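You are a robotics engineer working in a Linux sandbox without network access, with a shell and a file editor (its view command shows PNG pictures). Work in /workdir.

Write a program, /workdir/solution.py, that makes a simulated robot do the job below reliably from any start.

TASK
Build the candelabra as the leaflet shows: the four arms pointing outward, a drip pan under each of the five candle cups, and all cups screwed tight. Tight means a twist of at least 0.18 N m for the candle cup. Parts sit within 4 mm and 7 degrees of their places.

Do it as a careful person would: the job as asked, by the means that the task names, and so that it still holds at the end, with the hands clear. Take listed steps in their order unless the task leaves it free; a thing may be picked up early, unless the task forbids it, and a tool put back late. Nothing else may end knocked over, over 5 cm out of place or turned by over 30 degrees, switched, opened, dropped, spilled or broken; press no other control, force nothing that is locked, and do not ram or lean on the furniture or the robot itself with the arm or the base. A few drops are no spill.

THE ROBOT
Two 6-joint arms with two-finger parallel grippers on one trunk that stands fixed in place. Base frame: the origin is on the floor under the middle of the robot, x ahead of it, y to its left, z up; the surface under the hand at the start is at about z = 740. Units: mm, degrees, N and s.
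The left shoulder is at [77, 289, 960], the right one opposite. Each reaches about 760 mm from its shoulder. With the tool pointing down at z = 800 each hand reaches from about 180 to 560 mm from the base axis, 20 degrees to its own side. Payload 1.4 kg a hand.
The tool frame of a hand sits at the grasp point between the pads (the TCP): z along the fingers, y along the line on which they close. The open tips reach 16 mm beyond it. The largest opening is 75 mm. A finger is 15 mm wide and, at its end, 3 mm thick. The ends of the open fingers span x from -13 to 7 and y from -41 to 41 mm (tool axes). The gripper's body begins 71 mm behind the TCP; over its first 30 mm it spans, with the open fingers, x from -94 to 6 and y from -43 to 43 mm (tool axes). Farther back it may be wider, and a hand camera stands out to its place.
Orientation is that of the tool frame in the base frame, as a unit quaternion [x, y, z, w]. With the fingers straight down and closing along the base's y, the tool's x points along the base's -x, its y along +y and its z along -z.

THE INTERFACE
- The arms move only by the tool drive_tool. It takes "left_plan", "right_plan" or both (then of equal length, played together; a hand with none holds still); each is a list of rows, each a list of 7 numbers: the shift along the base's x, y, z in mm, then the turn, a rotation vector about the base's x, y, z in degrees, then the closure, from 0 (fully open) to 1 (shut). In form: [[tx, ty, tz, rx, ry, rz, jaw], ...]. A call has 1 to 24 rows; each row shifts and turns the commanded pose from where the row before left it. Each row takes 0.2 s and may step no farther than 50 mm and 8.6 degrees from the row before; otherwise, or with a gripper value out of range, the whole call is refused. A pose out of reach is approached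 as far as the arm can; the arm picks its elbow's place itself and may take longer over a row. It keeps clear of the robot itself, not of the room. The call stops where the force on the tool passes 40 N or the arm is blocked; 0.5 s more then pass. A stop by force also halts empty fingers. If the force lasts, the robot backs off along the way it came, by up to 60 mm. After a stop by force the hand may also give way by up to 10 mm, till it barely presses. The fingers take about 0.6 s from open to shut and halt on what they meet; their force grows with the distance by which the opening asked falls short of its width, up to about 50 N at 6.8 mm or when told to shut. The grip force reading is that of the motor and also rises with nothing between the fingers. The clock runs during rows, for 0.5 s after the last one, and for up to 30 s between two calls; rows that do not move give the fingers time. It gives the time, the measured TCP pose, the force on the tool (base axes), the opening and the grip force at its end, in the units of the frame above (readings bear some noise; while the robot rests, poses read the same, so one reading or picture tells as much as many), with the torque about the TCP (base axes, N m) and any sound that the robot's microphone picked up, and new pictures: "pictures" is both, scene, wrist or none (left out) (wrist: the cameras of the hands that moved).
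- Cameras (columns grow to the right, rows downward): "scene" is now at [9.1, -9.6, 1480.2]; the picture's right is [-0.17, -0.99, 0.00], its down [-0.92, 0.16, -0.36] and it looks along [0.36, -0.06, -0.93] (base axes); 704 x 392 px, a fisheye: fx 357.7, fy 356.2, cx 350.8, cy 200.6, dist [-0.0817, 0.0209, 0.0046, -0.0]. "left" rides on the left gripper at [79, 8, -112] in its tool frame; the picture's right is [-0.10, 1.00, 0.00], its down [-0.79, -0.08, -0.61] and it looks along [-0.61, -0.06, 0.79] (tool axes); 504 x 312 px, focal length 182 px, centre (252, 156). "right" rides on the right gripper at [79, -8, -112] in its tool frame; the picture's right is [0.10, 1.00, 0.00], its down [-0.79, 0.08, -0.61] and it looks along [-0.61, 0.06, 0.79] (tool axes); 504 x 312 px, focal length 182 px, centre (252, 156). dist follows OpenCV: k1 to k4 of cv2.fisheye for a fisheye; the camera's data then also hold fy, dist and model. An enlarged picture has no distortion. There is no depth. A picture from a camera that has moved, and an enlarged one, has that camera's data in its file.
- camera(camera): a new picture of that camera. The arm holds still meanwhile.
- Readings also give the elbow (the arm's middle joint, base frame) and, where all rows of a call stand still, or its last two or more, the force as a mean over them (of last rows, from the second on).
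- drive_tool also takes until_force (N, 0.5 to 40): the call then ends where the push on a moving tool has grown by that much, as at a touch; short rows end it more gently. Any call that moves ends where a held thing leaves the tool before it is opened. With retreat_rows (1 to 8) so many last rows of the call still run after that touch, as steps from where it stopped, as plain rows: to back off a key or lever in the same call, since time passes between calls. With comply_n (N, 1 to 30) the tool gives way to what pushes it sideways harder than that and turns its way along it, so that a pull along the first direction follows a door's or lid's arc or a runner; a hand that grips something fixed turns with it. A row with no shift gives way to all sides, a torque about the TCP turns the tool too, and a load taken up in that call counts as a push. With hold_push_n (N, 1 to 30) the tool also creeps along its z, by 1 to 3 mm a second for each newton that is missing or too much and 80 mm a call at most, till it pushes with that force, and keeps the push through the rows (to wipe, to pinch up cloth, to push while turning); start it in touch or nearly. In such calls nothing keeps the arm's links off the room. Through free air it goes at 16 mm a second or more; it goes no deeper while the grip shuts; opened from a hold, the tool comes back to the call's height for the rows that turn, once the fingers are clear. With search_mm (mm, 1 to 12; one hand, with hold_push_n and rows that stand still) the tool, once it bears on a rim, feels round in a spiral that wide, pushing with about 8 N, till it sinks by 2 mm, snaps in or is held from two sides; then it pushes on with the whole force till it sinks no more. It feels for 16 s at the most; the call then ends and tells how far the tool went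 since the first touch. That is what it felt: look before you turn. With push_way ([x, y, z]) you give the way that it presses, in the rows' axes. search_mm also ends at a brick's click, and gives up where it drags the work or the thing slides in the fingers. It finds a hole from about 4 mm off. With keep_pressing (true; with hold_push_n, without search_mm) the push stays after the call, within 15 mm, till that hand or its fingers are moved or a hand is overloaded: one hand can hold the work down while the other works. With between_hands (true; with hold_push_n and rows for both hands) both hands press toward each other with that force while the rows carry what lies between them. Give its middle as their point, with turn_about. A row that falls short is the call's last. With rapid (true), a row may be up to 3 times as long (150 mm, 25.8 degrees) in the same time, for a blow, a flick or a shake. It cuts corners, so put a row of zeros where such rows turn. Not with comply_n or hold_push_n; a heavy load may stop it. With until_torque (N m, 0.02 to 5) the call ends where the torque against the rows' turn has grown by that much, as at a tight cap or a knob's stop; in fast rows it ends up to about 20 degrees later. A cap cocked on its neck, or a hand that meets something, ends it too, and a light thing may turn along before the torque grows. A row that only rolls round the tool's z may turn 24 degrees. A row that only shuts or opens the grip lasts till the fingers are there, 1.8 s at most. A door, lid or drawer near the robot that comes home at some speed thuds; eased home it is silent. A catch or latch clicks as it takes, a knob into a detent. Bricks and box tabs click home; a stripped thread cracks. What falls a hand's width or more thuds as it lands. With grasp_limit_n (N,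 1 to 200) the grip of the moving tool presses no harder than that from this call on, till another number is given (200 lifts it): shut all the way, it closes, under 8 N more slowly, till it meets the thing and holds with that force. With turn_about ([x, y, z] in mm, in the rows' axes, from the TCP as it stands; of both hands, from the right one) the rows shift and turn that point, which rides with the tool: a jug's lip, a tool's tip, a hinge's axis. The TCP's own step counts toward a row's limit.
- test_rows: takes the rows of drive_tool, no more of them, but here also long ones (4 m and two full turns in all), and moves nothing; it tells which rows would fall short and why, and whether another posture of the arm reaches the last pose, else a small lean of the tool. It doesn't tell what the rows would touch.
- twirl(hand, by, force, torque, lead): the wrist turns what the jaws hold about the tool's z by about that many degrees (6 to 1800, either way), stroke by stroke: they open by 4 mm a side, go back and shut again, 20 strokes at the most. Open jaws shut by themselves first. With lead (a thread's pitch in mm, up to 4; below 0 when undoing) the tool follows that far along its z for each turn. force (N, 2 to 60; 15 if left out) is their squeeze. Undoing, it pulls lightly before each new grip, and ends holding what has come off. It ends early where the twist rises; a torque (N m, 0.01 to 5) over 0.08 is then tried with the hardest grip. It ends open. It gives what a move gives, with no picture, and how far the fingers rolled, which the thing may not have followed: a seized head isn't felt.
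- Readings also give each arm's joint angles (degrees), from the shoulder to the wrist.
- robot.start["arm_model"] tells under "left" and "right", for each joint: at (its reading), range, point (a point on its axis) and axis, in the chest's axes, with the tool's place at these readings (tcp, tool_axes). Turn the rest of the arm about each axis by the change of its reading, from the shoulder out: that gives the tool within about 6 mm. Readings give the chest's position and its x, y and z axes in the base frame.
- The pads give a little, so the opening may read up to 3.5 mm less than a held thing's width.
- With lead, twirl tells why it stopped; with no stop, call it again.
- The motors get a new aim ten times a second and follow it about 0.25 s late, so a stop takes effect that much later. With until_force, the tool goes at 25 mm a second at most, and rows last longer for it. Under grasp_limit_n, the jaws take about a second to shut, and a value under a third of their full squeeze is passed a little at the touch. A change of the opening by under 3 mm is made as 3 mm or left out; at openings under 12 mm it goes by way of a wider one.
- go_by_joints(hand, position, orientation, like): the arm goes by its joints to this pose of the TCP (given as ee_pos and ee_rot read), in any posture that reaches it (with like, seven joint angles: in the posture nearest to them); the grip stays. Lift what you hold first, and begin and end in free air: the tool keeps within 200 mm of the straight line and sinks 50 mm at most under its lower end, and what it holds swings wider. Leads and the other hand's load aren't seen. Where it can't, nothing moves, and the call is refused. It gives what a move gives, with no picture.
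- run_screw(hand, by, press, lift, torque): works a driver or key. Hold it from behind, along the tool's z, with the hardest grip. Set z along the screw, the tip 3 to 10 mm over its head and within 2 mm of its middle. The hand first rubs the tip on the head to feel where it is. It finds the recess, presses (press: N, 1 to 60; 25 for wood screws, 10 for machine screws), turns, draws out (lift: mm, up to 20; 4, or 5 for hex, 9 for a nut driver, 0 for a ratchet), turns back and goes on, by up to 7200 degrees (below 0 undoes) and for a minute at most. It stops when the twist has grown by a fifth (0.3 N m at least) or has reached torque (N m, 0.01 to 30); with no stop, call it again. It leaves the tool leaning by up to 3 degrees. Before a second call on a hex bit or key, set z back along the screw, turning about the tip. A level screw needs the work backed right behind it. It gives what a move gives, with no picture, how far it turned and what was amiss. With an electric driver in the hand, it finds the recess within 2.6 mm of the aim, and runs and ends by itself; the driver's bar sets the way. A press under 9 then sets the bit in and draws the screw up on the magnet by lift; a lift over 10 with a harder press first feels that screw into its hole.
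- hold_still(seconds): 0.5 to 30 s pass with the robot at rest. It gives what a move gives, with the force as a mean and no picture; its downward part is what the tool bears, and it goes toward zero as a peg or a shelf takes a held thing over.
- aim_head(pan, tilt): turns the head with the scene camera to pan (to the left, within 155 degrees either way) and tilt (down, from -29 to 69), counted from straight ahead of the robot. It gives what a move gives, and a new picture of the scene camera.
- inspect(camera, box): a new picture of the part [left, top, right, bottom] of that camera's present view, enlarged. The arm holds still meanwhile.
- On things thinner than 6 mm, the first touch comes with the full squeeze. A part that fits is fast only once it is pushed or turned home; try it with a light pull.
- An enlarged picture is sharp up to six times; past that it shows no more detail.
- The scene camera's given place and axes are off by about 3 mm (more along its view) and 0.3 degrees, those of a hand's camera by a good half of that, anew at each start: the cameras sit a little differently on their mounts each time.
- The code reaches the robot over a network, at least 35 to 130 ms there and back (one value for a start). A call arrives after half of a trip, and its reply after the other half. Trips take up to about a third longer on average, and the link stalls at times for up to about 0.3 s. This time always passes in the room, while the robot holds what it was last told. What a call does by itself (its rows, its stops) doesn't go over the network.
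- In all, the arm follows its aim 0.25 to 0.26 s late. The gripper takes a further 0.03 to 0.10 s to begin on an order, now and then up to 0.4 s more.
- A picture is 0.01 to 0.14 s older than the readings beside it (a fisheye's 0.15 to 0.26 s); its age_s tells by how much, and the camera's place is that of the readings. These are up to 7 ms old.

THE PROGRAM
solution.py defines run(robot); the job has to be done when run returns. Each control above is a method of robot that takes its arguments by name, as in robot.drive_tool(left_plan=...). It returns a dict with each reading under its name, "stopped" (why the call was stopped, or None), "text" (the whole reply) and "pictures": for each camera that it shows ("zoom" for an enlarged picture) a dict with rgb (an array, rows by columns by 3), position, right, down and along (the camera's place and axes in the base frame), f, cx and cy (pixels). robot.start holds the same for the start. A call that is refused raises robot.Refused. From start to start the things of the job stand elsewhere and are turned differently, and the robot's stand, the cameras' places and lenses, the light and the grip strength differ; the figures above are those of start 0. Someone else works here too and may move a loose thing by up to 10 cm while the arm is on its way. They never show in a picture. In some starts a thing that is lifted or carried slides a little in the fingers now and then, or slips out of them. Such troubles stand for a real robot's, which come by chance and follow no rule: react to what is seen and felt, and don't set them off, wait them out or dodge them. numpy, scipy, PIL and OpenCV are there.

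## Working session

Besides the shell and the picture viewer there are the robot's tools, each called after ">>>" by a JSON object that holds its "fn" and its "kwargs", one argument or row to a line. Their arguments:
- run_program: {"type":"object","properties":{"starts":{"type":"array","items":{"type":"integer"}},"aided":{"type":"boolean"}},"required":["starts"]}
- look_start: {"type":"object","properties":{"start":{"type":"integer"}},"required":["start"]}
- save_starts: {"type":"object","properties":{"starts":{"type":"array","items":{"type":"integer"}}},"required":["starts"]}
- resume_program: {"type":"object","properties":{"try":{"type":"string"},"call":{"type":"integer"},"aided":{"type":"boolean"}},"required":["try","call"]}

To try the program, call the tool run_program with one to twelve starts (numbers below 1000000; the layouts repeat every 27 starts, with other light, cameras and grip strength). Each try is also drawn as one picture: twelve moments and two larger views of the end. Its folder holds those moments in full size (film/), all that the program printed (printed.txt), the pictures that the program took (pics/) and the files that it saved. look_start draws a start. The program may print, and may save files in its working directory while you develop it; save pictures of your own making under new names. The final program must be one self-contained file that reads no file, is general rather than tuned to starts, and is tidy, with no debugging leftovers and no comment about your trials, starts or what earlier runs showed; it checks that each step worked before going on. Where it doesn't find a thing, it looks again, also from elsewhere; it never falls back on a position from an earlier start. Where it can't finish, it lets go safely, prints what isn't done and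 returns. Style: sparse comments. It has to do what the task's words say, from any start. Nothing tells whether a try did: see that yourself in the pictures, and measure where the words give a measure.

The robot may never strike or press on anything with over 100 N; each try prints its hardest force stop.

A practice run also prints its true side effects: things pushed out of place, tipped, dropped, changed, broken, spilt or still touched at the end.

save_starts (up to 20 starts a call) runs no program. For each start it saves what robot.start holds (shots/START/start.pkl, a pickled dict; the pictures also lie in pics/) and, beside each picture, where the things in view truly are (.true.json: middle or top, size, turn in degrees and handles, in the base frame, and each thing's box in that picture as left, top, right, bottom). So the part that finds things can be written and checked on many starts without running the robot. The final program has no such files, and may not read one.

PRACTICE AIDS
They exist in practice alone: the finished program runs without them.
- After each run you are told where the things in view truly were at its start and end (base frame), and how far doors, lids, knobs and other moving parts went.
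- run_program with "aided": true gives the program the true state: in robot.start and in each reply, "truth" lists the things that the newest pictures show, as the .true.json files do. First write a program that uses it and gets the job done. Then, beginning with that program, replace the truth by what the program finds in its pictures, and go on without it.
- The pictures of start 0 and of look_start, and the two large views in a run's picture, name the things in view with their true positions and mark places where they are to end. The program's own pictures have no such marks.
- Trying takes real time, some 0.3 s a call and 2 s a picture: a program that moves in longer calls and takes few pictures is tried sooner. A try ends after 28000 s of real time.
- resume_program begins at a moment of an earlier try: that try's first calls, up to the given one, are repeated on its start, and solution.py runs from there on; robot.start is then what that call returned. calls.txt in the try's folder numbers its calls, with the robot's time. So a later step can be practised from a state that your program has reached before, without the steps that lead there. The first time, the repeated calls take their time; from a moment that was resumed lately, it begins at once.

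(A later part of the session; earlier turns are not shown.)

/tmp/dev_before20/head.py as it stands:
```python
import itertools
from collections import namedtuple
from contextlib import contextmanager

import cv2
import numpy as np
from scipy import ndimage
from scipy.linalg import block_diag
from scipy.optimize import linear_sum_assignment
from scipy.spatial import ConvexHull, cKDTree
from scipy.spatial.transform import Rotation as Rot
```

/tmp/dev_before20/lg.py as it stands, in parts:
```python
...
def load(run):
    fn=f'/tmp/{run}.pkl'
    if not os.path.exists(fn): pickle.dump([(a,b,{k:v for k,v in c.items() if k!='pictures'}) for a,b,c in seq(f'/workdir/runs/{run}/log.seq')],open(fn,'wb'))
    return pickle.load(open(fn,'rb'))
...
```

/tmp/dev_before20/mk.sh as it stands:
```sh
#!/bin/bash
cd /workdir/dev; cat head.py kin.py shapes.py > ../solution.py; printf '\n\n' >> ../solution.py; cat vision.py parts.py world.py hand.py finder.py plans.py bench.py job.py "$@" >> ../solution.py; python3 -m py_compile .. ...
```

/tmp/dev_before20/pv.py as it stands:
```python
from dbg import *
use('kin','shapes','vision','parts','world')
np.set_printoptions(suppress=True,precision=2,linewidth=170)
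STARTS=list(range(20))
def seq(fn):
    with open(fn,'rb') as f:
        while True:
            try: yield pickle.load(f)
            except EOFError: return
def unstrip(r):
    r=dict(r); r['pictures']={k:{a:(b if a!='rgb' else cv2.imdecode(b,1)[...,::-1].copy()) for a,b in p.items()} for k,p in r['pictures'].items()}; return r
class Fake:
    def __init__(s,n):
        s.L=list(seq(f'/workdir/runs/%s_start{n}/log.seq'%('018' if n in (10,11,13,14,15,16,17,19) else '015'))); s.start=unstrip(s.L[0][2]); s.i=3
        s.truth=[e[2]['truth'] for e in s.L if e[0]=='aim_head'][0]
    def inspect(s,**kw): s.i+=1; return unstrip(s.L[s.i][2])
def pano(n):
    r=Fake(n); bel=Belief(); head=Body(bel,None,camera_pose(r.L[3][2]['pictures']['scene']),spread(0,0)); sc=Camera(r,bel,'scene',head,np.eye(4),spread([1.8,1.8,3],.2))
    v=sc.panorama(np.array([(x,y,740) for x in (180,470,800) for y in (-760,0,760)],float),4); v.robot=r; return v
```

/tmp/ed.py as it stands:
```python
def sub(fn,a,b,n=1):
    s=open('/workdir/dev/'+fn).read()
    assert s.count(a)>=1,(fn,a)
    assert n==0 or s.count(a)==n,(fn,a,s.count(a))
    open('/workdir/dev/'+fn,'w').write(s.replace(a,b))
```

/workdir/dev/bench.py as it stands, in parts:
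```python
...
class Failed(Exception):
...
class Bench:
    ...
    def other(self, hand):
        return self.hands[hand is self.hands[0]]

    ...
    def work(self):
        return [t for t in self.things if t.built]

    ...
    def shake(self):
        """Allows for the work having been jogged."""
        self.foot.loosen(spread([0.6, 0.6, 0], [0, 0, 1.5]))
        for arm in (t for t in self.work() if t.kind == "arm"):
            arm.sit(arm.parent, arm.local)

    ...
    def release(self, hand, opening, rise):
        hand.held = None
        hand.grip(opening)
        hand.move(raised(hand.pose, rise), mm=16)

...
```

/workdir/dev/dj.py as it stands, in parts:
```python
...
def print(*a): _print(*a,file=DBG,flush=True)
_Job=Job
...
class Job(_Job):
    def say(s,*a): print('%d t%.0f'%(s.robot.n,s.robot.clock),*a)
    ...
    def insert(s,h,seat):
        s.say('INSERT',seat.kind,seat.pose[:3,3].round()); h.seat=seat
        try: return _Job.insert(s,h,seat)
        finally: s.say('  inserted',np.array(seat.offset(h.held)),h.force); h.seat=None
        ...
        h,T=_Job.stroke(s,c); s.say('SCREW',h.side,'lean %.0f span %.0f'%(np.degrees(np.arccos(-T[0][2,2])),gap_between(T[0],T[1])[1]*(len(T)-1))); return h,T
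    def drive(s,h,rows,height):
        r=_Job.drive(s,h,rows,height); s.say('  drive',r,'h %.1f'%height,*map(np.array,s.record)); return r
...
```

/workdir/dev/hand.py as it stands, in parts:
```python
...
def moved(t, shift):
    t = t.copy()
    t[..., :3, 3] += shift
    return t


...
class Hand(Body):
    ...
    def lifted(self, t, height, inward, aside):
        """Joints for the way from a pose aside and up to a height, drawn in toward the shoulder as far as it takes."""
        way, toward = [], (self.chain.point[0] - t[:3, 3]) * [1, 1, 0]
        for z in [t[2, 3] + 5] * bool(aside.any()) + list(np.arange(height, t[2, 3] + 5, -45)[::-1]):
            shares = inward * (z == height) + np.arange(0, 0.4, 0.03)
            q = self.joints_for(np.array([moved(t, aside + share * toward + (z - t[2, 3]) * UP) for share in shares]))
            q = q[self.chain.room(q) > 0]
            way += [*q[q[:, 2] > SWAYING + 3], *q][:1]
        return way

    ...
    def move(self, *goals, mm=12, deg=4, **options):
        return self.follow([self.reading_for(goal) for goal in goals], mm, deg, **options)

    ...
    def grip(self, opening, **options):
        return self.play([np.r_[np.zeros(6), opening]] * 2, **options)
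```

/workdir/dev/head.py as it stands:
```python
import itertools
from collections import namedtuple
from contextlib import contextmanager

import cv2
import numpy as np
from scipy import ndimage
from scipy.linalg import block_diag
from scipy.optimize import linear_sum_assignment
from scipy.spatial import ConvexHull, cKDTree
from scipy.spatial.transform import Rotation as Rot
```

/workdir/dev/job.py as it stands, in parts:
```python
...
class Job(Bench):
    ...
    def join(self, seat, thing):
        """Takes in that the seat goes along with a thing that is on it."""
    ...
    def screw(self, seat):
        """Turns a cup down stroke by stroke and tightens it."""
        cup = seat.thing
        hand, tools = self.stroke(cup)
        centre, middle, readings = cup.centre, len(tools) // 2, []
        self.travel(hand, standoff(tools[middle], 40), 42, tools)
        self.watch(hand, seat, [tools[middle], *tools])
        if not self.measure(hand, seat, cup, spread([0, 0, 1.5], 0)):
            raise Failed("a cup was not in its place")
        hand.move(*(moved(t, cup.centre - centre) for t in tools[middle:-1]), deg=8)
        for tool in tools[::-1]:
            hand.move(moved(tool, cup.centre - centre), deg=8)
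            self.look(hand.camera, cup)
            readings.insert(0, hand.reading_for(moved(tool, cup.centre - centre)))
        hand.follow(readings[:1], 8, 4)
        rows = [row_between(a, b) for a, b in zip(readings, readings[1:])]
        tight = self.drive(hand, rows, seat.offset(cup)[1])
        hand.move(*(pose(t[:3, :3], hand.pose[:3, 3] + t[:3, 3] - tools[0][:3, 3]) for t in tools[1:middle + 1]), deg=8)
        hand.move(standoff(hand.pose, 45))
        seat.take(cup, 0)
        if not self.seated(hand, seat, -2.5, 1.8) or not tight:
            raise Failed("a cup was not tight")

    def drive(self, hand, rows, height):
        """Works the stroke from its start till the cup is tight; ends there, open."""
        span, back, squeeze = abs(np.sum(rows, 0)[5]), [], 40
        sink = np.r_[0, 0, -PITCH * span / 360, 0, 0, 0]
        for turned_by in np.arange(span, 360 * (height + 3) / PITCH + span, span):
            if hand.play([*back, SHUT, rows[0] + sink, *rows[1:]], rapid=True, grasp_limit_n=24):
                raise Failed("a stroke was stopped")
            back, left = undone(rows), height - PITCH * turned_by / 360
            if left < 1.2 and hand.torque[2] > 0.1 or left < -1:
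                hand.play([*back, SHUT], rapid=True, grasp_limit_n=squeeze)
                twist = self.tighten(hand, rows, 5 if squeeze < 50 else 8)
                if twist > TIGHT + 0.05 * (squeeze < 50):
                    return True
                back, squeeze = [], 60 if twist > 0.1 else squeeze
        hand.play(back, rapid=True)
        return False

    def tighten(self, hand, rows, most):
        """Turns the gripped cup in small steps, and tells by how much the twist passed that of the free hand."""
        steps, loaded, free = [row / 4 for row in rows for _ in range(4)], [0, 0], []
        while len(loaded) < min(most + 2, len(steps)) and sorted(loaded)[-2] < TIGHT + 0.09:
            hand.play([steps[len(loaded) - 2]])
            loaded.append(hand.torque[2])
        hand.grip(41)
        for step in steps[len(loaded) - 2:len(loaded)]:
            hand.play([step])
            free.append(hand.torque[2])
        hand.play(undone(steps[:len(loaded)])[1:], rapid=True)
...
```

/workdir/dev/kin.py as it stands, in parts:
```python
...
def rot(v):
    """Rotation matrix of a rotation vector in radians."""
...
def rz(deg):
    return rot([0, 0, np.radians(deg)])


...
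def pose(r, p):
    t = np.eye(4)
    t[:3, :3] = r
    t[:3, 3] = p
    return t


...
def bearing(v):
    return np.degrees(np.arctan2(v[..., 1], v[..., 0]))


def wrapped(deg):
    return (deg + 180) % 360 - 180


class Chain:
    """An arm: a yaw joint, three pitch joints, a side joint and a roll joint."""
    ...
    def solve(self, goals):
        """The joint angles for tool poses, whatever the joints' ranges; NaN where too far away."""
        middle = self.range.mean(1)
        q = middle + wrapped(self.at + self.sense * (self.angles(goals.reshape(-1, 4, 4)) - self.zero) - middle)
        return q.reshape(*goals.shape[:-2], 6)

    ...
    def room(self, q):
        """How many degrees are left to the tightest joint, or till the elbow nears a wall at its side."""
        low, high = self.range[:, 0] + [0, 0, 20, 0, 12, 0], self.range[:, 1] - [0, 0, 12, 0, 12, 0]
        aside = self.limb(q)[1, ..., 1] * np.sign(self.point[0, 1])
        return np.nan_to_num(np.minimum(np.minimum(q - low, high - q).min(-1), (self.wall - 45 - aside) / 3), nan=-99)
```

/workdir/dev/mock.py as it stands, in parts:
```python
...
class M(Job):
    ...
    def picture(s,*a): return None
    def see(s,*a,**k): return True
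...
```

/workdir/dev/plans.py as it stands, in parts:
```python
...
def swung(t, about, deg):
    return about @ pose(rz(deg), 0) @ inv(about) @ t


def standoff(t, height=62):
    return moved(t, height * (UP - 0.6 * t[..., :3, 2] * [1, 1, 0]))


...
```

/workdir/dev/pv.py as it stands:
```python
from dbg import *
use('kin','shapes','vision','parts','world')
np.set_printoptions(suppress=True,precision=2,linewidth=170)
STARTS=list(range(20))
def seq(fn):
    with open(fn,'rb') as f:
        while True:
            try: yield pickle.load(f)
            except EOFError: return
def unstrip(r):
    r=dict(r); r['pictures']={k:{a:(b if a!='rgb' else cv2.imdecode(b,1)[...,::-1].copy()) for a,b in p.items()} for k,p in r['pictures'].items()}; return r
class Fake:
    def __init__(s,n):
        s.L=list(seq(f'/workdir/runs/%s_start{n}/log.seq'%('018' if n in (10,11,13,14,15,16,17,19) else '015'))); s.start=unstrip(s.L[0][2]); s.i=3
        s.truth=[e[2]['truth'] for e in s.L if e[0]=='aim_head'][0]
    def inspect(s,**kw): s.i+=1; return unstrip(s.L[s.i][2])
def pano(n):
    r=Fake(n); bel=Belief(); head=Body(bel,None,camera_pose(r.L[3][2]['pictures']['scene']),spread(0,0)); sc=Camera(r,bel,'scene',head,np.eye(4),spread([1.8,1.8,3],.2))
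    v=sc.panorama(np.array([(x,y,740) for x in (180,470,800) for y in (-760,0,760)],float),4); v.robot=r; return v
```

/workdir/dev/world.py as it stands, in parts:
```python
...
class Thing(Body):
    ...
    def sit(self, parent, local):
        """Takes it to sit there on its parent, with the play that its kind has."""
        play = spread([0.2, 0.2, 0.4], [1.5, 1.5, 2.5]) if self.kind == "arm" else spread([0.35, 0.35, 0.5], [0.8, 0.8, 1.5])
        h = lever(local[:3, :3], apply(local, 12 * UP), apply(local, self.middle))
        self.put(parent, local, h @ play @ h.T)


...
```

```bash
cd /workdir/dev; cat lg.py; cat > /tmp/k1.py <<'E'
import sys; sys.path.insert(0,'/workdir/dev')
from lg import *
exec(open('/workdir/dev/head.py').read()+open('/workdir/dev/kin.py').read())
np.set_printoptions(suppress=True,precision=1,linewidth=170)
L=load(sys.argv[1]); st=L[0][2]
for i in map(int,sys.argv[2:]):
    n,kw,r=L[i]; s='left' if 'left_plan' in kw else 'right'
    ch=Chain(st['arm_model'][s],np.array(st['chest position'])); print(ch.range.T)
    j=i-1
    while s+'_ee_pos' not in L[j][2]: j-=1
    p=L[j][2]; t=pose(Rot.from_quat(p[s+'_ee_rot']).as_matrix(),p[s+'_ee_pos']); print(p[s+'_joint angles'])
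    for row in kw[s+'_plan']:
        t=pose(rot(np.radians(row[3:6]))@t[:3,:3],t[:3,3]+row[:3]); q=ch.solve(t); print(t[:3,3],q,ch.room(q).round(1))
    print(r[s+'_ee_pos'],r[s+'_joint angles'])
E
python3 /tmp/k1.py 021_start2 516
```

```text
from pv import *
def load(run):
    fn=f'/tmp/{run}.pkl'
    if not os.path.exists(fn): pickle.dump([(a,b,{k:v for k,v in c.items() if k!='pictures'}) for a,b,c in seq(f'/workdir/runs/{run}/log.seq')],open(fn,'wb'))
    return pickle.load(open(fn,'rb'))
if __name__=='__main__':
    L=load(sys.argv[1])
    for i in range(int(sys.argv[2]),int(sys.argv[3])+1):
        n,kw,r=L[i]
        if n=='drive_tool':
            s='left' if 'left_plan' in kw else 'right'; P=np.array(kw[s+'_plan'])
            print(i,s[0],len(P),P.sum(0)[:6].round(1),r[s+'_ee_pos'],np.array(r[s+'_joint angles'])[JOINTS],r[s+'_ft_force'],r[s+'_gripper_width'],r['stopped'] or '',{k:v for k,v in r.items() if not k.startswith(('left','right','chest','head','clock','text','truth','stopped'))} or '')
        else: print(i,n,kw)
[[-148.  -88.    2.  -88.    2. -118.]
 [ 173.  118.  175.   88.  178.  118.]]
[17.6, 49.0, 0.0, 80.7, 73.6, 79.1, 17.1]
[346.5 163.8 844.7] [17.4 47.1 79.1 77.3 79.  16.9] 10.7
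[345.6 165.  865.8] [17.2 45.2 77.6 80.9 78.9 16.7] 7.1
[342.2 166.8 888.4] [17.1 42.7 76.6 84.4 78.9 16.6] 3.6
[337.7 168.9 911. ] [17.  40.2 75.6 87.9 78.9 16.5] 0.1
[328.  174.2 919.4] [16.7 37.3 78.6 87.9 79.1 16.2] 0.1
[317.8 179.5 927.3] [16.4 34.3 81.7 88.  79.2 15.9] 0.0
[307.2 184.8 934.5] [16.  31.3 84.7 88.  79.3 15.6] 0.0
[296.2 190.  941.2] [15.7 28.3 87.7 88.  79.4 15.3] 0.0
[284.8 195.3 947.2] [15.4 25.3 90.7 88.  79.6 15. ] 0.0
[273.1 200.4 952.6] [15.1 22.3 93.8 88.  79.7 14.7] 0.0
[261.1 205.6 957.4] [14.8 19.3 96.8 88.  79.8 14.4] 0.0
[269.9 202.8 945. ] [16.9 18.3 98.3 82.9 82.6 13.9] 5.1
[279.9 199.  934.3] [19.1 17.2 99.8 77.9 85.5 13.4] 10.1
[290.7 194.  925.2] [ 21.3  16.2 101.3  72.8  88.3  13. ] 15.2
[302.2 187.8 918. ] [ 23.5  15.1 102.8  67.7  91.1  12.5] 20.3
[313.9 180.3 912.6] [ 25.7  14.1 104.3  62.7  94.   12. ] 25.3
[325.6 171.7 909. ] [ 27.9  13.1 105.8  57.6  96.8  11.6] 30.4
[337.  161.9 907.4] [ 30.1  12.  107.3  52.5  99.6  11.1] 35.5
[347.8 151.2 907.7] [ 32.3  11.  108.8  47.5 102.4  10.6] 40.5
[357.8 139.5 909.8] [ 34.5   9.9 110.4  42.4 105.3  10.2] 45.6
[366.7 127.2 913.7] [ 36.7   8.9 111.9  37.3 108.1   9.7] 50.7
[374.4 114.4 919.3] [ 38.9   7.8 113.4  32.3 110.9   9.2] 49.6
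[380.7 101.4 926.4] [ 41.1   6.8 114.9  27.2 113.8   8.8] 48.1
[385.5  88.2 934.9] [ 43.3   5.7 116.4  22.1 116.6   8.3] 46.6
[318.4, 179.0, 924.2] [16.5, 34.4, 0.0, 82.0, 87.3, 79.3, 16.0]
```

```bash
cd /workdir/dev; cat > /tmp/k2.py <<'E'
import sys,glob; sys.path.insert(0,'/workdir/dev')
from lg import *
np.set_printoptions(suppress=True,precision=1,linewidth=170)
first=True
for d in sys.argv[1:]:
    L=load(d); print('==',d)
    marks=[(int(l.split()[0]),' '.join(l.split()[2:4])) for l in open(f'/workdir/runs/{d}/dbg.txt') if ' INSERT ' in l or ' SCREW ' in l]+[(len(L)-3,'end')]
    for n,what in marks[7:]:
        for i in range(n,0,-1):
            T=L[i][2].get('truth') or []
            hub=[t for t in T if 'hub' in t['name']]; arms=[t for t in T if 'scrolled' in t['name']]
            if hub and len(arms)==4: break
        if first: print(hub[0]); first=False
        key=[k for k in hub[0] if 'turn' in k][0]
        arms.sort(key=lambda a:a[key])
        print(n,i,what,'hub',hub[0][key],[(round(a[key]),round((a[key]-hub[0][key]+45)%90-45,1)) for a in arms])
E
python3 /tmp/k2.py 021_start2 021_start8 021_start12
```

```text
== 021_start2
{'name': 'arm hub', 'centre': [365.0, 0.0, 850.0], 'size': [46.0, 46.0, 26.0], 'yaw': -131.0, 'tilt': 0, 'foot_top_z': [837.0, 863.0]}Traceback (most recent call last):
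  File "/tmp/k2.py", line 14, in <module>
    key=[k for k in hub[0] if 'turn' in k][0]
        ~~~~~~~~~~~~~~~~~~~~~~~~~~~~~~~~~~^^^
IndexError: list index out of range
```

```bash
cd /workdir; ls; ls shots | head -30; ls runs/021_start8 | head -8; ls *.png 2>/dev/null
```

```text
dev
lst.py
mont.py
pics
runs
shots
solution.py
start0
0
1
10
11
12
13
14
15
16
17
18
19
2
3
4
5
6
7
8
9
calls.txt
dbg.txt
film
film.png
log.seq
pics
printed.txt
solution.py
```

View /workdir/runs/021_start8/film.png

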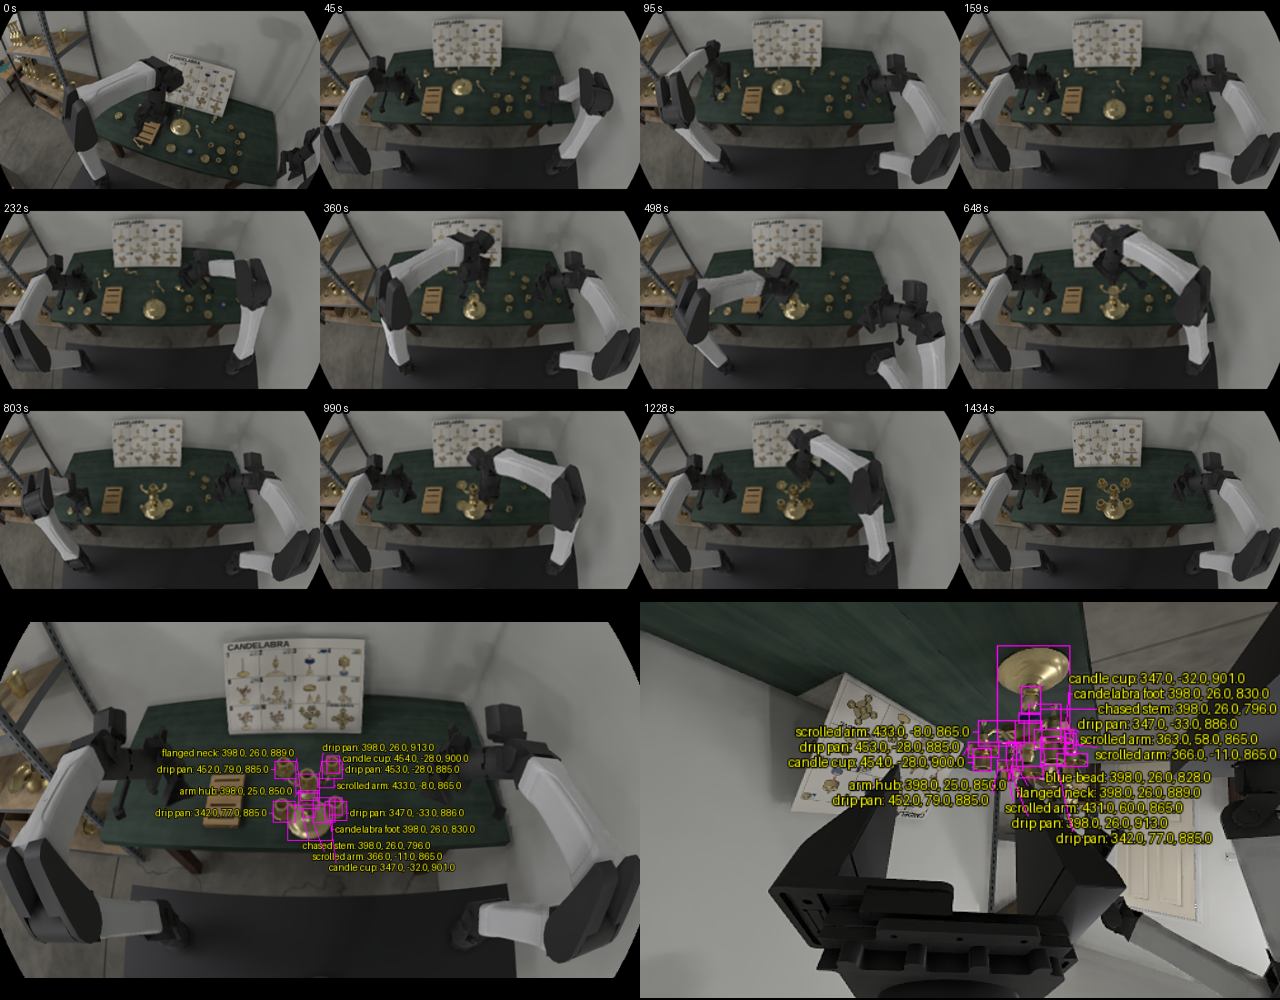

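```bash
cd /workdir/dev; sed -i "s/key=\[k for k in hub\[0\] if 'turn' in k\]\[0\]/key='yaw'/" /tmp/k2.py; python3 /tmp/k2.py 021_start2 021_start8 021_start12 021_start4; ls ../pics | head -20
```

```text
== 021_start2
{'name': 'arm hub', 'centre': [365.0, 0.0, 850.0], 'size': [46.0, 46.0, 26.0], 'yaw': -131.0, 'tilt': 0, 'foot_top_z': [837.0, 863.0]}
515 515 INSERT neck hub -131.0 [(-131, 0.0), (-41, 0.0), (49, 0.0), (139, 0.0)]
552 552 INSERT neck hub -131.0 [(-131, 0.0), (-41, 0.0), (49, 0.0), (139, 0.0)]
588 588 INSERT neck hub -131.0 [(-131, 0.0), (-41, 0.0), (49, 0.0), (139, 0.0)]
624 624 INSERT neck hub -131.0 [(-131, 0.0), (-41, 0.0), (49, 0.0), (139, 0.0)]
665 665 INSERT pan hub -131.0 [(-131, 0.0), (-41, 0.0), (49, 0.0), (139, 0.0)]
702 702 INSERT cup hub -131.0 [(-131, 0.0), (-41, 0.0), (49, 0.0), (139, 0.0)]
729 729 SCREW left hub -131.0 [(-131, 0.0), (-41, 0.0), (49, 0.0), (139, 0.0)]
785 785 INSERT pan hub -131.0 [(-131, 0.0), (-41, 0.0), (49, 0.0), (139, 0.0)]
823 823 INSERT pan hub -131.0 [(-131, 0.0), (-41, 0.0), (49, 0.0), (139, 0.0)]
862 862 INSERT pan hub -131.0 [(-131, 0.0), (-41, 0.0), (49, 0.0), (139, 0.0)]
903 903 INSERT pan hub -131.0 [(-131, 0.0), (-41, 0.0), (49, 0.0), (139, 0.0)]
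939 939 INSERT cup hub -131.0 [(-131, 0.0), (-41, 0.0), (49, 0.0), (139, 0.0)]
965 965 SCREW right hub -131.0 [(-131, 0.0), (-41, 0.0), (49, 0.0), (139, 0.0)]
1021 1021 INSERT cup hub -131.0 [(-131, 0.0), (-41, 0.0), (49, 0.0), (138, -1.0)]
1043 1043 SCREW right hub -131.0 [(-132, -1.0), (-41, 0.0), (49, 0.0), (138, -1.0)]
1096 1096 INSERT cup hub -131.0 [(-137, -6.0), (-41, 0.0), (49, 0.0), (138, -1.0)]
1121 1121 SCREW right hub -132.0 [(-135, -3.0), (-42, 0.0), (48, 0.0), (138, 0.0)]
1177 1177 INSERT cup hub -132.0 [(-135, -3.0), (-43, -1.0), (48, 0.0), (138, 0.0)]
1203 1203 SCREW left hub -132.0 [(-134, -2.0), (-43, -1.0), (46, -2.0), (138, 0.0)]
1249 1249 end hub -132.0 [(-134, -2.0), (-43, -1.0), (43, -5.0), (138, 0.0)]
== 021_start8
470 470 INSERT neck hub 48.0 [(-132, 0.0), (-42, 0.0), (48, 0.0), (138, 0.0)]
509 509 INSERT pan hub 48.0 [(-132, 0.0), (-42, 0.0), (48, 0.0), (138, 0.0)]
549 549 INSERT cup hub 48.0 [(-132, 0.0), (-42, 0.0), (48, 0.0), (138, 0.0)]
575 575 SCREW left hub 48.0 [(-132, 0.0), (-42, 0.0), (48, 0.0), (138, 0.0)]
633 633 INSERT pan hub 48.0 [(-132, 0.0), (-42, 0.0), (48, 0.0), (138, 0.0)]
671 671 INSERT pan hub 48.0 [(-132, 0.0), (-42, 0.0), (48, 0.0), (138, 0.0)]
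711 711 INSERT pan hub 48.0 [(-132, 0.0), (-42, 0.0), (48, 0.0), (138, 0.0)]
749 749 INSERT pan hub 48.0 [(-132, 0.0), (-42, 0.0), (48, 0.0), (138, 0.0)]
788 788 INSERT cup hub 48.0 [(-132, 0.0), (-42, 0.0), (48, 0.0), (138, 0.0)]
825 825 SCREW right hub 49.0 [(-131, 0.0), (-41, 0.0), (49, 0.0), (139, 0.0)]
883 883 INSERT cup hub 49.0 [(-132, -1.0), (-41, 0.0), (49, 0.0), (139, 0.0)]
910 910 SCREW right hub 49.0 [(-132, -1.0), (-41, 0.0), (49, 0.0), (138, -1.0)]
976 976 INSERT cup hub 49.0 [(-131, 0.0), (-41, 0.0), (49, 0.0), (136, -3.0)]
999 999 SCREW right hub 49.0 [(-131, 0.0), (-41, 0.0), (49, 0.0), (136, -3.0)]
1054 1054 INSERT cup hub 49.0 [(-131, 0.0), (-45, -4.0), (49, 0.0), (136, -3.0)]
1083 1083 SCREW left hub 49.0 [(-131, 0.0), (-44, -3.0), (49, 0.0), (136, -3.0)]
1131 1131 end hub 49.0 [(-132, -1.0), (-44, -3.0), (44, -5.0), (136, -3.0)]
== 021_start12
519 519 INSERT neck hub -137.0 [(-137, 0.0), (-47, 0.0), (43, 0.0), (133, 0.0)]
558 558 INSERT pan hub -137.0 [(-137, 0.0), (-47, 0.0), (43, 0.0), (133, 0.0)]
596 596 INSERT cup hub -137.0 [(-137, 0.0), (-47, 0.0), (43, 0.0), (133, 0.0)]
621 621 SCREW left hub -137.0 [(-137, 0.0), (-47, 0.0), (43, 0.0), (133, 0.0)]
722 722 INSERT pan hub -137.0 [(-137, 0.0), (-47, 0.0), (43, 0.0), (133, 0.0)]
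759 759 INSERT pan hub -137.0 [(-137, 0.0), (-47, 0.0), (43, 0.0), (133, 0.0)]
798 798 INSERT pan hub -137.0 [(-137, 0.0), (-47, 0.0), (43, 0.0), (133, 0.0)]
835 835 INSERT pan hub -137.0 [(-137, 0.0), (-47, 0.0), (43, 0.0), (133, 0.0)]
875 875 INSERT cup hub -137.0 [(-137, 0.0), (-47, 0.0), (43, 0.0), (133, 0.0)]
898 898 SCREW right hub -137.0 [(-137, 0.0), (-47, 0.0), (43, 0.0), (133, 0.0)]
964 964 INSERT cup hub -137.0 [(-143, -6.0), (-47, 0.0), (42, -1.0), (133, 0.0)]
990 990 SCREW right hub -137.0 [(-141, -4.0), (-47, 0.0), (42, -1.0), (133, 0.0)]
1055 1055 INSERT cup hub -138.0 [(-141, -3.0), (-51, -3.0), (42, 0.0), (132, 0.0)]
1081 1081 SCREW left hub -138.0 [(-141, -3.0), (-51, -3.0), (42, 0.0), (132, 0.0)]
1139 1139 INSERT cup hub -138.0 [(-141, -3.0), (-50, -2.0), (42, 0.0), (132, 0.0)]
1165 1165 SCREW left hub -138.0 [(-141, -3.0), (-50, -2.0), (42, 0.0), (132, 0.0)]
1214 1214 end hub -138.0 [(-140, -2.0), (-50, -2.0), (37, -5.0), (132, 0.0)]
== 021_start4
463 463 INSERT neck hub 40.0 [(-140, 0.0), (-50, 0.0), (40, 0.0), (130, 0.0)]
524 524 INSERT pan hub 40.0 [(-140, 0.0), (-50, 0.0), (40, 0.0), (130, 0.0)]
564 564 INSERT cup hub 40.0 [(-140, 0.0), (-50, 0.0), (40, 0.0), (130, 0.0)]
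590 590 SCREW right hub 40.0 [(-140, 0.0), (-50, 0.0), (40, 0.0), (130, 0.0)]
647 647 INSERT pan hub 40.0 [(-140, 0.0), (-50, 0.0), (40, 0.0), (130, 0.0)]
685 685 INSERT pan hub 40.0 [(-140, 0.0), (-50, 0.0), (40, 0.0), (130, 0.0)]
724 724 INSERT pan hub 40.0 [(-140, 0.0), (-50, 0.0), (40, 0.0), (130, 0.0)]
764 764 INSERT pan hub 40.0 [(-140, 0.0), (-50, 0.0), (40, 0.0), (130, 0.0)]
804 804 INSERT cup hub 40.0 [(-140, 0.0), (-50, 0.0), (40, 0.0), (130, 0.0)]
831 831 SCREW right hub 40.0 [(-140, 0.0), (-50, 0.0), (40, 0.0), (130, 0.0)]
889 889 INSERT cup hub 39.0 [(-141, 0.0), (-51, 0.0), (39, 0.0), (129, 0.0)]
916 916 SCREW right hub 39.0 [(-141, 0.0), (-51, 0.0), (38, -1.0), (128, -1.0)]
974 974 INSERT cup hub 39.0 [(-142, -1.0), (-51, 0.0), (38, -1.0), (126, -3.0)]
997 997 SCREW right hub 39.0 [(-142, -1.0), (-51, 0.0), (38, -1.0), (126, -3.0)]
1061 1061 INSERT cup hub 39.0 [(-147, -6.0), (-52, -1.0), (38, -1.0), (126, -3.0)]
1087 1087 SCREW right hub 39.0 [(-145, -4.0), (-52, -1.0), (37, -2.0), (126, -3.0)]
1131 1131 end hub 38.0 [(-144, -2.0), (-52, 0.0), (33, -5.0), (126, -2.0)]
```

```bash
cd /workdir/dev; mkdir -p old21; cp *.py old21/; python3 - <<'E'
exec(open('/tmp/ed.py').read())
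sub('hand.py','q = q[self.chain.room(q) > 0]','q = q[self.chain.room(q) > 3]')
sub('job.py','''            raise Failed("a cup was not tight")

''','''            raise Failed("a cup was not tight")
        if seat.parent.kind == "arm":
            self.straighten(hand, cup, moved(tools[middle], -centre))

    def skew(self, hand, arm):
        """By how many degrees an arm is seen turned against the others."""
        arms = [t for t in self.work() if t.kind == "arm"]
        self.shake()
        for camera in (self.other(hand).camera, hand.camera):
            view = self.picture(camera, np.vstack([t.cloud for t in arms]), 30)
            for thing in self.work():
                self.see(view, thing, least=0.6)
        return np.median([wrapped(4 * (bearing(arm.pose[:3, 0]) - bearing(t.pose[:3, 0]))) / 4 for t in arms if t is not arm])

    def straighten(self, hand, cup, tool):
        """Swings an arm that gave way to the twist back in its socket, holding its cup too lightly to turn it."""
        arm = cup.parent
        for _ in range(3):
            skew = self.skew(hand, arm)
            if abs(skew) < 2:
                break
            if hand.move(standoff(moved(tool, cup.centre), 25), moved(tool, cup.centre), mm=8):
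                raise Failed("the hand met something by a cup")
            hand.grip(0, grasp_limit_n=10)
            hand.move(swung(hand.pose, arm.pose, -skew))
            arm.sit(arm.parent, arm.local @ pose(rz(-skew), 0))
            self.release(hand, 42, 40)

''')
sub('dj.py','''    def drive(s,h,rows,height):''','''    def skew(s,h,a):
        k=_Job.skew(s,h,a); T=s.robot.last.get('truth') or []; hub=[t['yaw'] for t in T if 'hub' in t['name']]
        s.say('  SKEW %.1f'%k,[(round(bearing(t.pose[:3,0]),1),'*'*(t is a)) for t in s.work() if t.kind=='arm'],'true',hub,[t['yaw'] for t in T if 'scrolled' in t['name']]); return k
    def drive(s,h,rows,height):''')
E
./mk.sh rec.py dj.py; cat mock.py | head -80
```

```text
from pv import *
import builtins
use('hand','finder','plans','bench','job')
D=pickle.load(open('sight.pkl','rb'))
def furn(n):
    fn=f'/tmp/furn{n}.pkl'
    if not os.path.exists(fn):
        v=pano(n); pickle.dump((Finder(v).furniture(),v.robot.start),open(fn,'wb'))
    return pickle.load(open(fn,'rb'))
class Robot:
    class Refused(Exception): pass
    def __init__(s,start):
        s.start=start; s.r={k:v for k,v in start.items() if k!='pictures'}; s.clock=0; s.n=0; s.cmd={}; s.low=99
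    def drive_tool(s,rapid=False,**kw):
        side='left' if 'left_plan' in kw else 'right'; h=s.job.hands[side=='right']; c=s.cmd.get(side,h.read); J=s.job; s.n+=1; s.clock+=.5
        pts=np.vstack([J.obstacles(h.held),J.other(h).bulk(J.other(h).pose)]); g=99; rm=99; stopped=None; w=h.width
        for row in kw[side+'_plan']:
            k=3 if rapid else 1; assert np.linalg.norm(row[:3])<=50*k and np.linalg.norm(row[3:6])<=8.6*k,row
            t=c=s.cmd[side]=pose(rot(np.radians(row[3:6]))@c[:3,:3],c[:3,3]+row[:3]); s.clock+=.2
            w=75*(1-row[6]) or s.width
            if h.held and h.held.kind!='foot':
                p=t@h.held.local; floor=TABLE
                if J.seat and np.linalg.norm(J.seat.pose[:2,3]-p[:2,3])<3: floor=J.seat.pose[2,3]+CUP_REST*(J.seat.kind=='cup')
                low=apply(p,h.held.shape.cloud)[:,2].min() if floor==TABLE else p[2,3]
                if low<floor: t=raised(t,floor-low)
            if (row[6]<1 or h.held) and clearance(t,pts,w,w,20)<g: g=clearance(t,pts,w,w,20); gt=t,w
            q=h.chain.solve(t); s.low=min(s.low,q[2]); rm=min(rm,(h.chain.wall-35-h.sign*h.chain.limb(q)[1,1])); rm=min(rm,np.nan_to_num(np.minimum(q-h.chain.range[:,0],h.chain.range[:,1]-q),nan=-99).min())
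        if g<1 or rm<-1: print('    !! gap %.1f room %.0f'%(g,rm),side,gt[0][:3,3].round(),min([(clearance(gt[0],p,gt[1],gt[1]),k) for k,p in [('hand',J.other(h).bulk(J.other(h).pose)),('fix',J.fixtures)]+[(u.kind,u.cloud) for u in J.things if u is not h.held]])[1],'from',h.pose[:3,3].round(),'to',t[:3,3].round(),'other',J.other(h).pose[:3,3].round(),J.log[-1:],[f.name for f in traceback.extract_stack()[-6:-2]])
        if rm==-99: q=h.q
        Q=np.zeros(7); Q[JOINTS]=q
        s.r.update({side+'_ee_pos':t[:3,3],side+'_ee_rot':Rot.from_matrix(t[:3,:3]).as_quat(),side+'_joint angles':Q,side+'_gripper_width':w,side+'_torque':[0,0,.3*(w<35)],side+'_ft_force':[0,0,3*(t-c)[2,3]],'stopped':stopped,'text':''})
        return dict(s.r)
    def hold_still(s,seconds): s.clock+=seconds; return dict(s.r)
import traceback
class M(Job):
    seat=None; troubles=0
    def rematch(s,*a): pass
    def jog(s,*a): pass
    def calibrate(s,h): pass
    def picture(s,*a): return None
    def see(s,*a,**k): return True
    see_work=see
    def survey(s):
        for hand in s.hands: s.retire(hand,hand.home)
        if s.table is None:
            s.furnish(*s.furn)
            s.things=[Thing(s.belief,k,t,ON_TABLE) for k,t in s.layout]
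    def recover(s):
        print('    RECOVER',s.err); 
        s.troubles+=1
        if s.troubles>2: raise KeyError('mock')
        Job.recover(s)
    def persist(s,step,*a):
        def f(*a):
            try: return step(*a)
            except Failed as e: s.err=(str(e),[f.name for f in traceback.extract_tb(e.__traceback__)][1:]); raise
        return Job.persist(s,f,*a)
    def take(s,t,p):
        s.robot.width=p.width; s.seat=None
        s.log.append('%s%s%.0f/%.0f%s'%(t.kind,p.hand.side[0].upper(),np.degrees(np.arccos(-p.tool[2,2])),p.cost,'*' if p.opening-p.width<12 else '')); Job.take(s,t,p)
    def put_down(s,h,g): t=h.held; Job.put_down(s,h,g); s.log[-1]+='>'+'_'*int(t.pose[2,2]<.9)
    def insert(s,h,seat):
        s.seat=seat; o=Job.insert(s,h,seat); d=seat.offset(h.held)[1]
        if d>5: s.log[-1]+='v%.0f'%d
        return o
    def shove(s,t):
        a=t.centre; h=Job.shove(s,t)
        if h: t.local=swung(t.local,pose(np.eye(3),t.centre),np.random.uniform(-40,40)); s.log.append('SHOVE%s%s'%(h.side[0],(t.centre-a)[:2].round()))
        return h
    def stroke(s,c):
        h,T=Job.stroke(s,c); s.robot.width=29; s.log.append('(%s %.0f %.0f)'%(h.side[0],np.degrees(np.arccos(-T[0][2,2])),gap_between(T[0],T[1])[1]*(len(T)-1))); return h,T
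def trial(n,layout=None,cls=M):
    f,start=furn(n); r=Robot(start); j=cls(r); r.job=j; j.furn=f; j.layout=layout or D[n]; j.log=[]; t0=time.time()
    try: j.build(); ok='ok'
    except (Failed,KeyError) as e: ok='FAILED '+str(e)
    print(n,ok,'el %.0f'%r.low,'site',j.site[:2].round(),'%ds robot %d calls %ds cpu'%(r.clock,r.n,time.time()-t0),' '.join(j.log),flush=True); return j
if __name__=='__main__':
    for n in map(int,sys.argv[1:]) if len(sys.argv)>1 else STARTS: trial(n)
```

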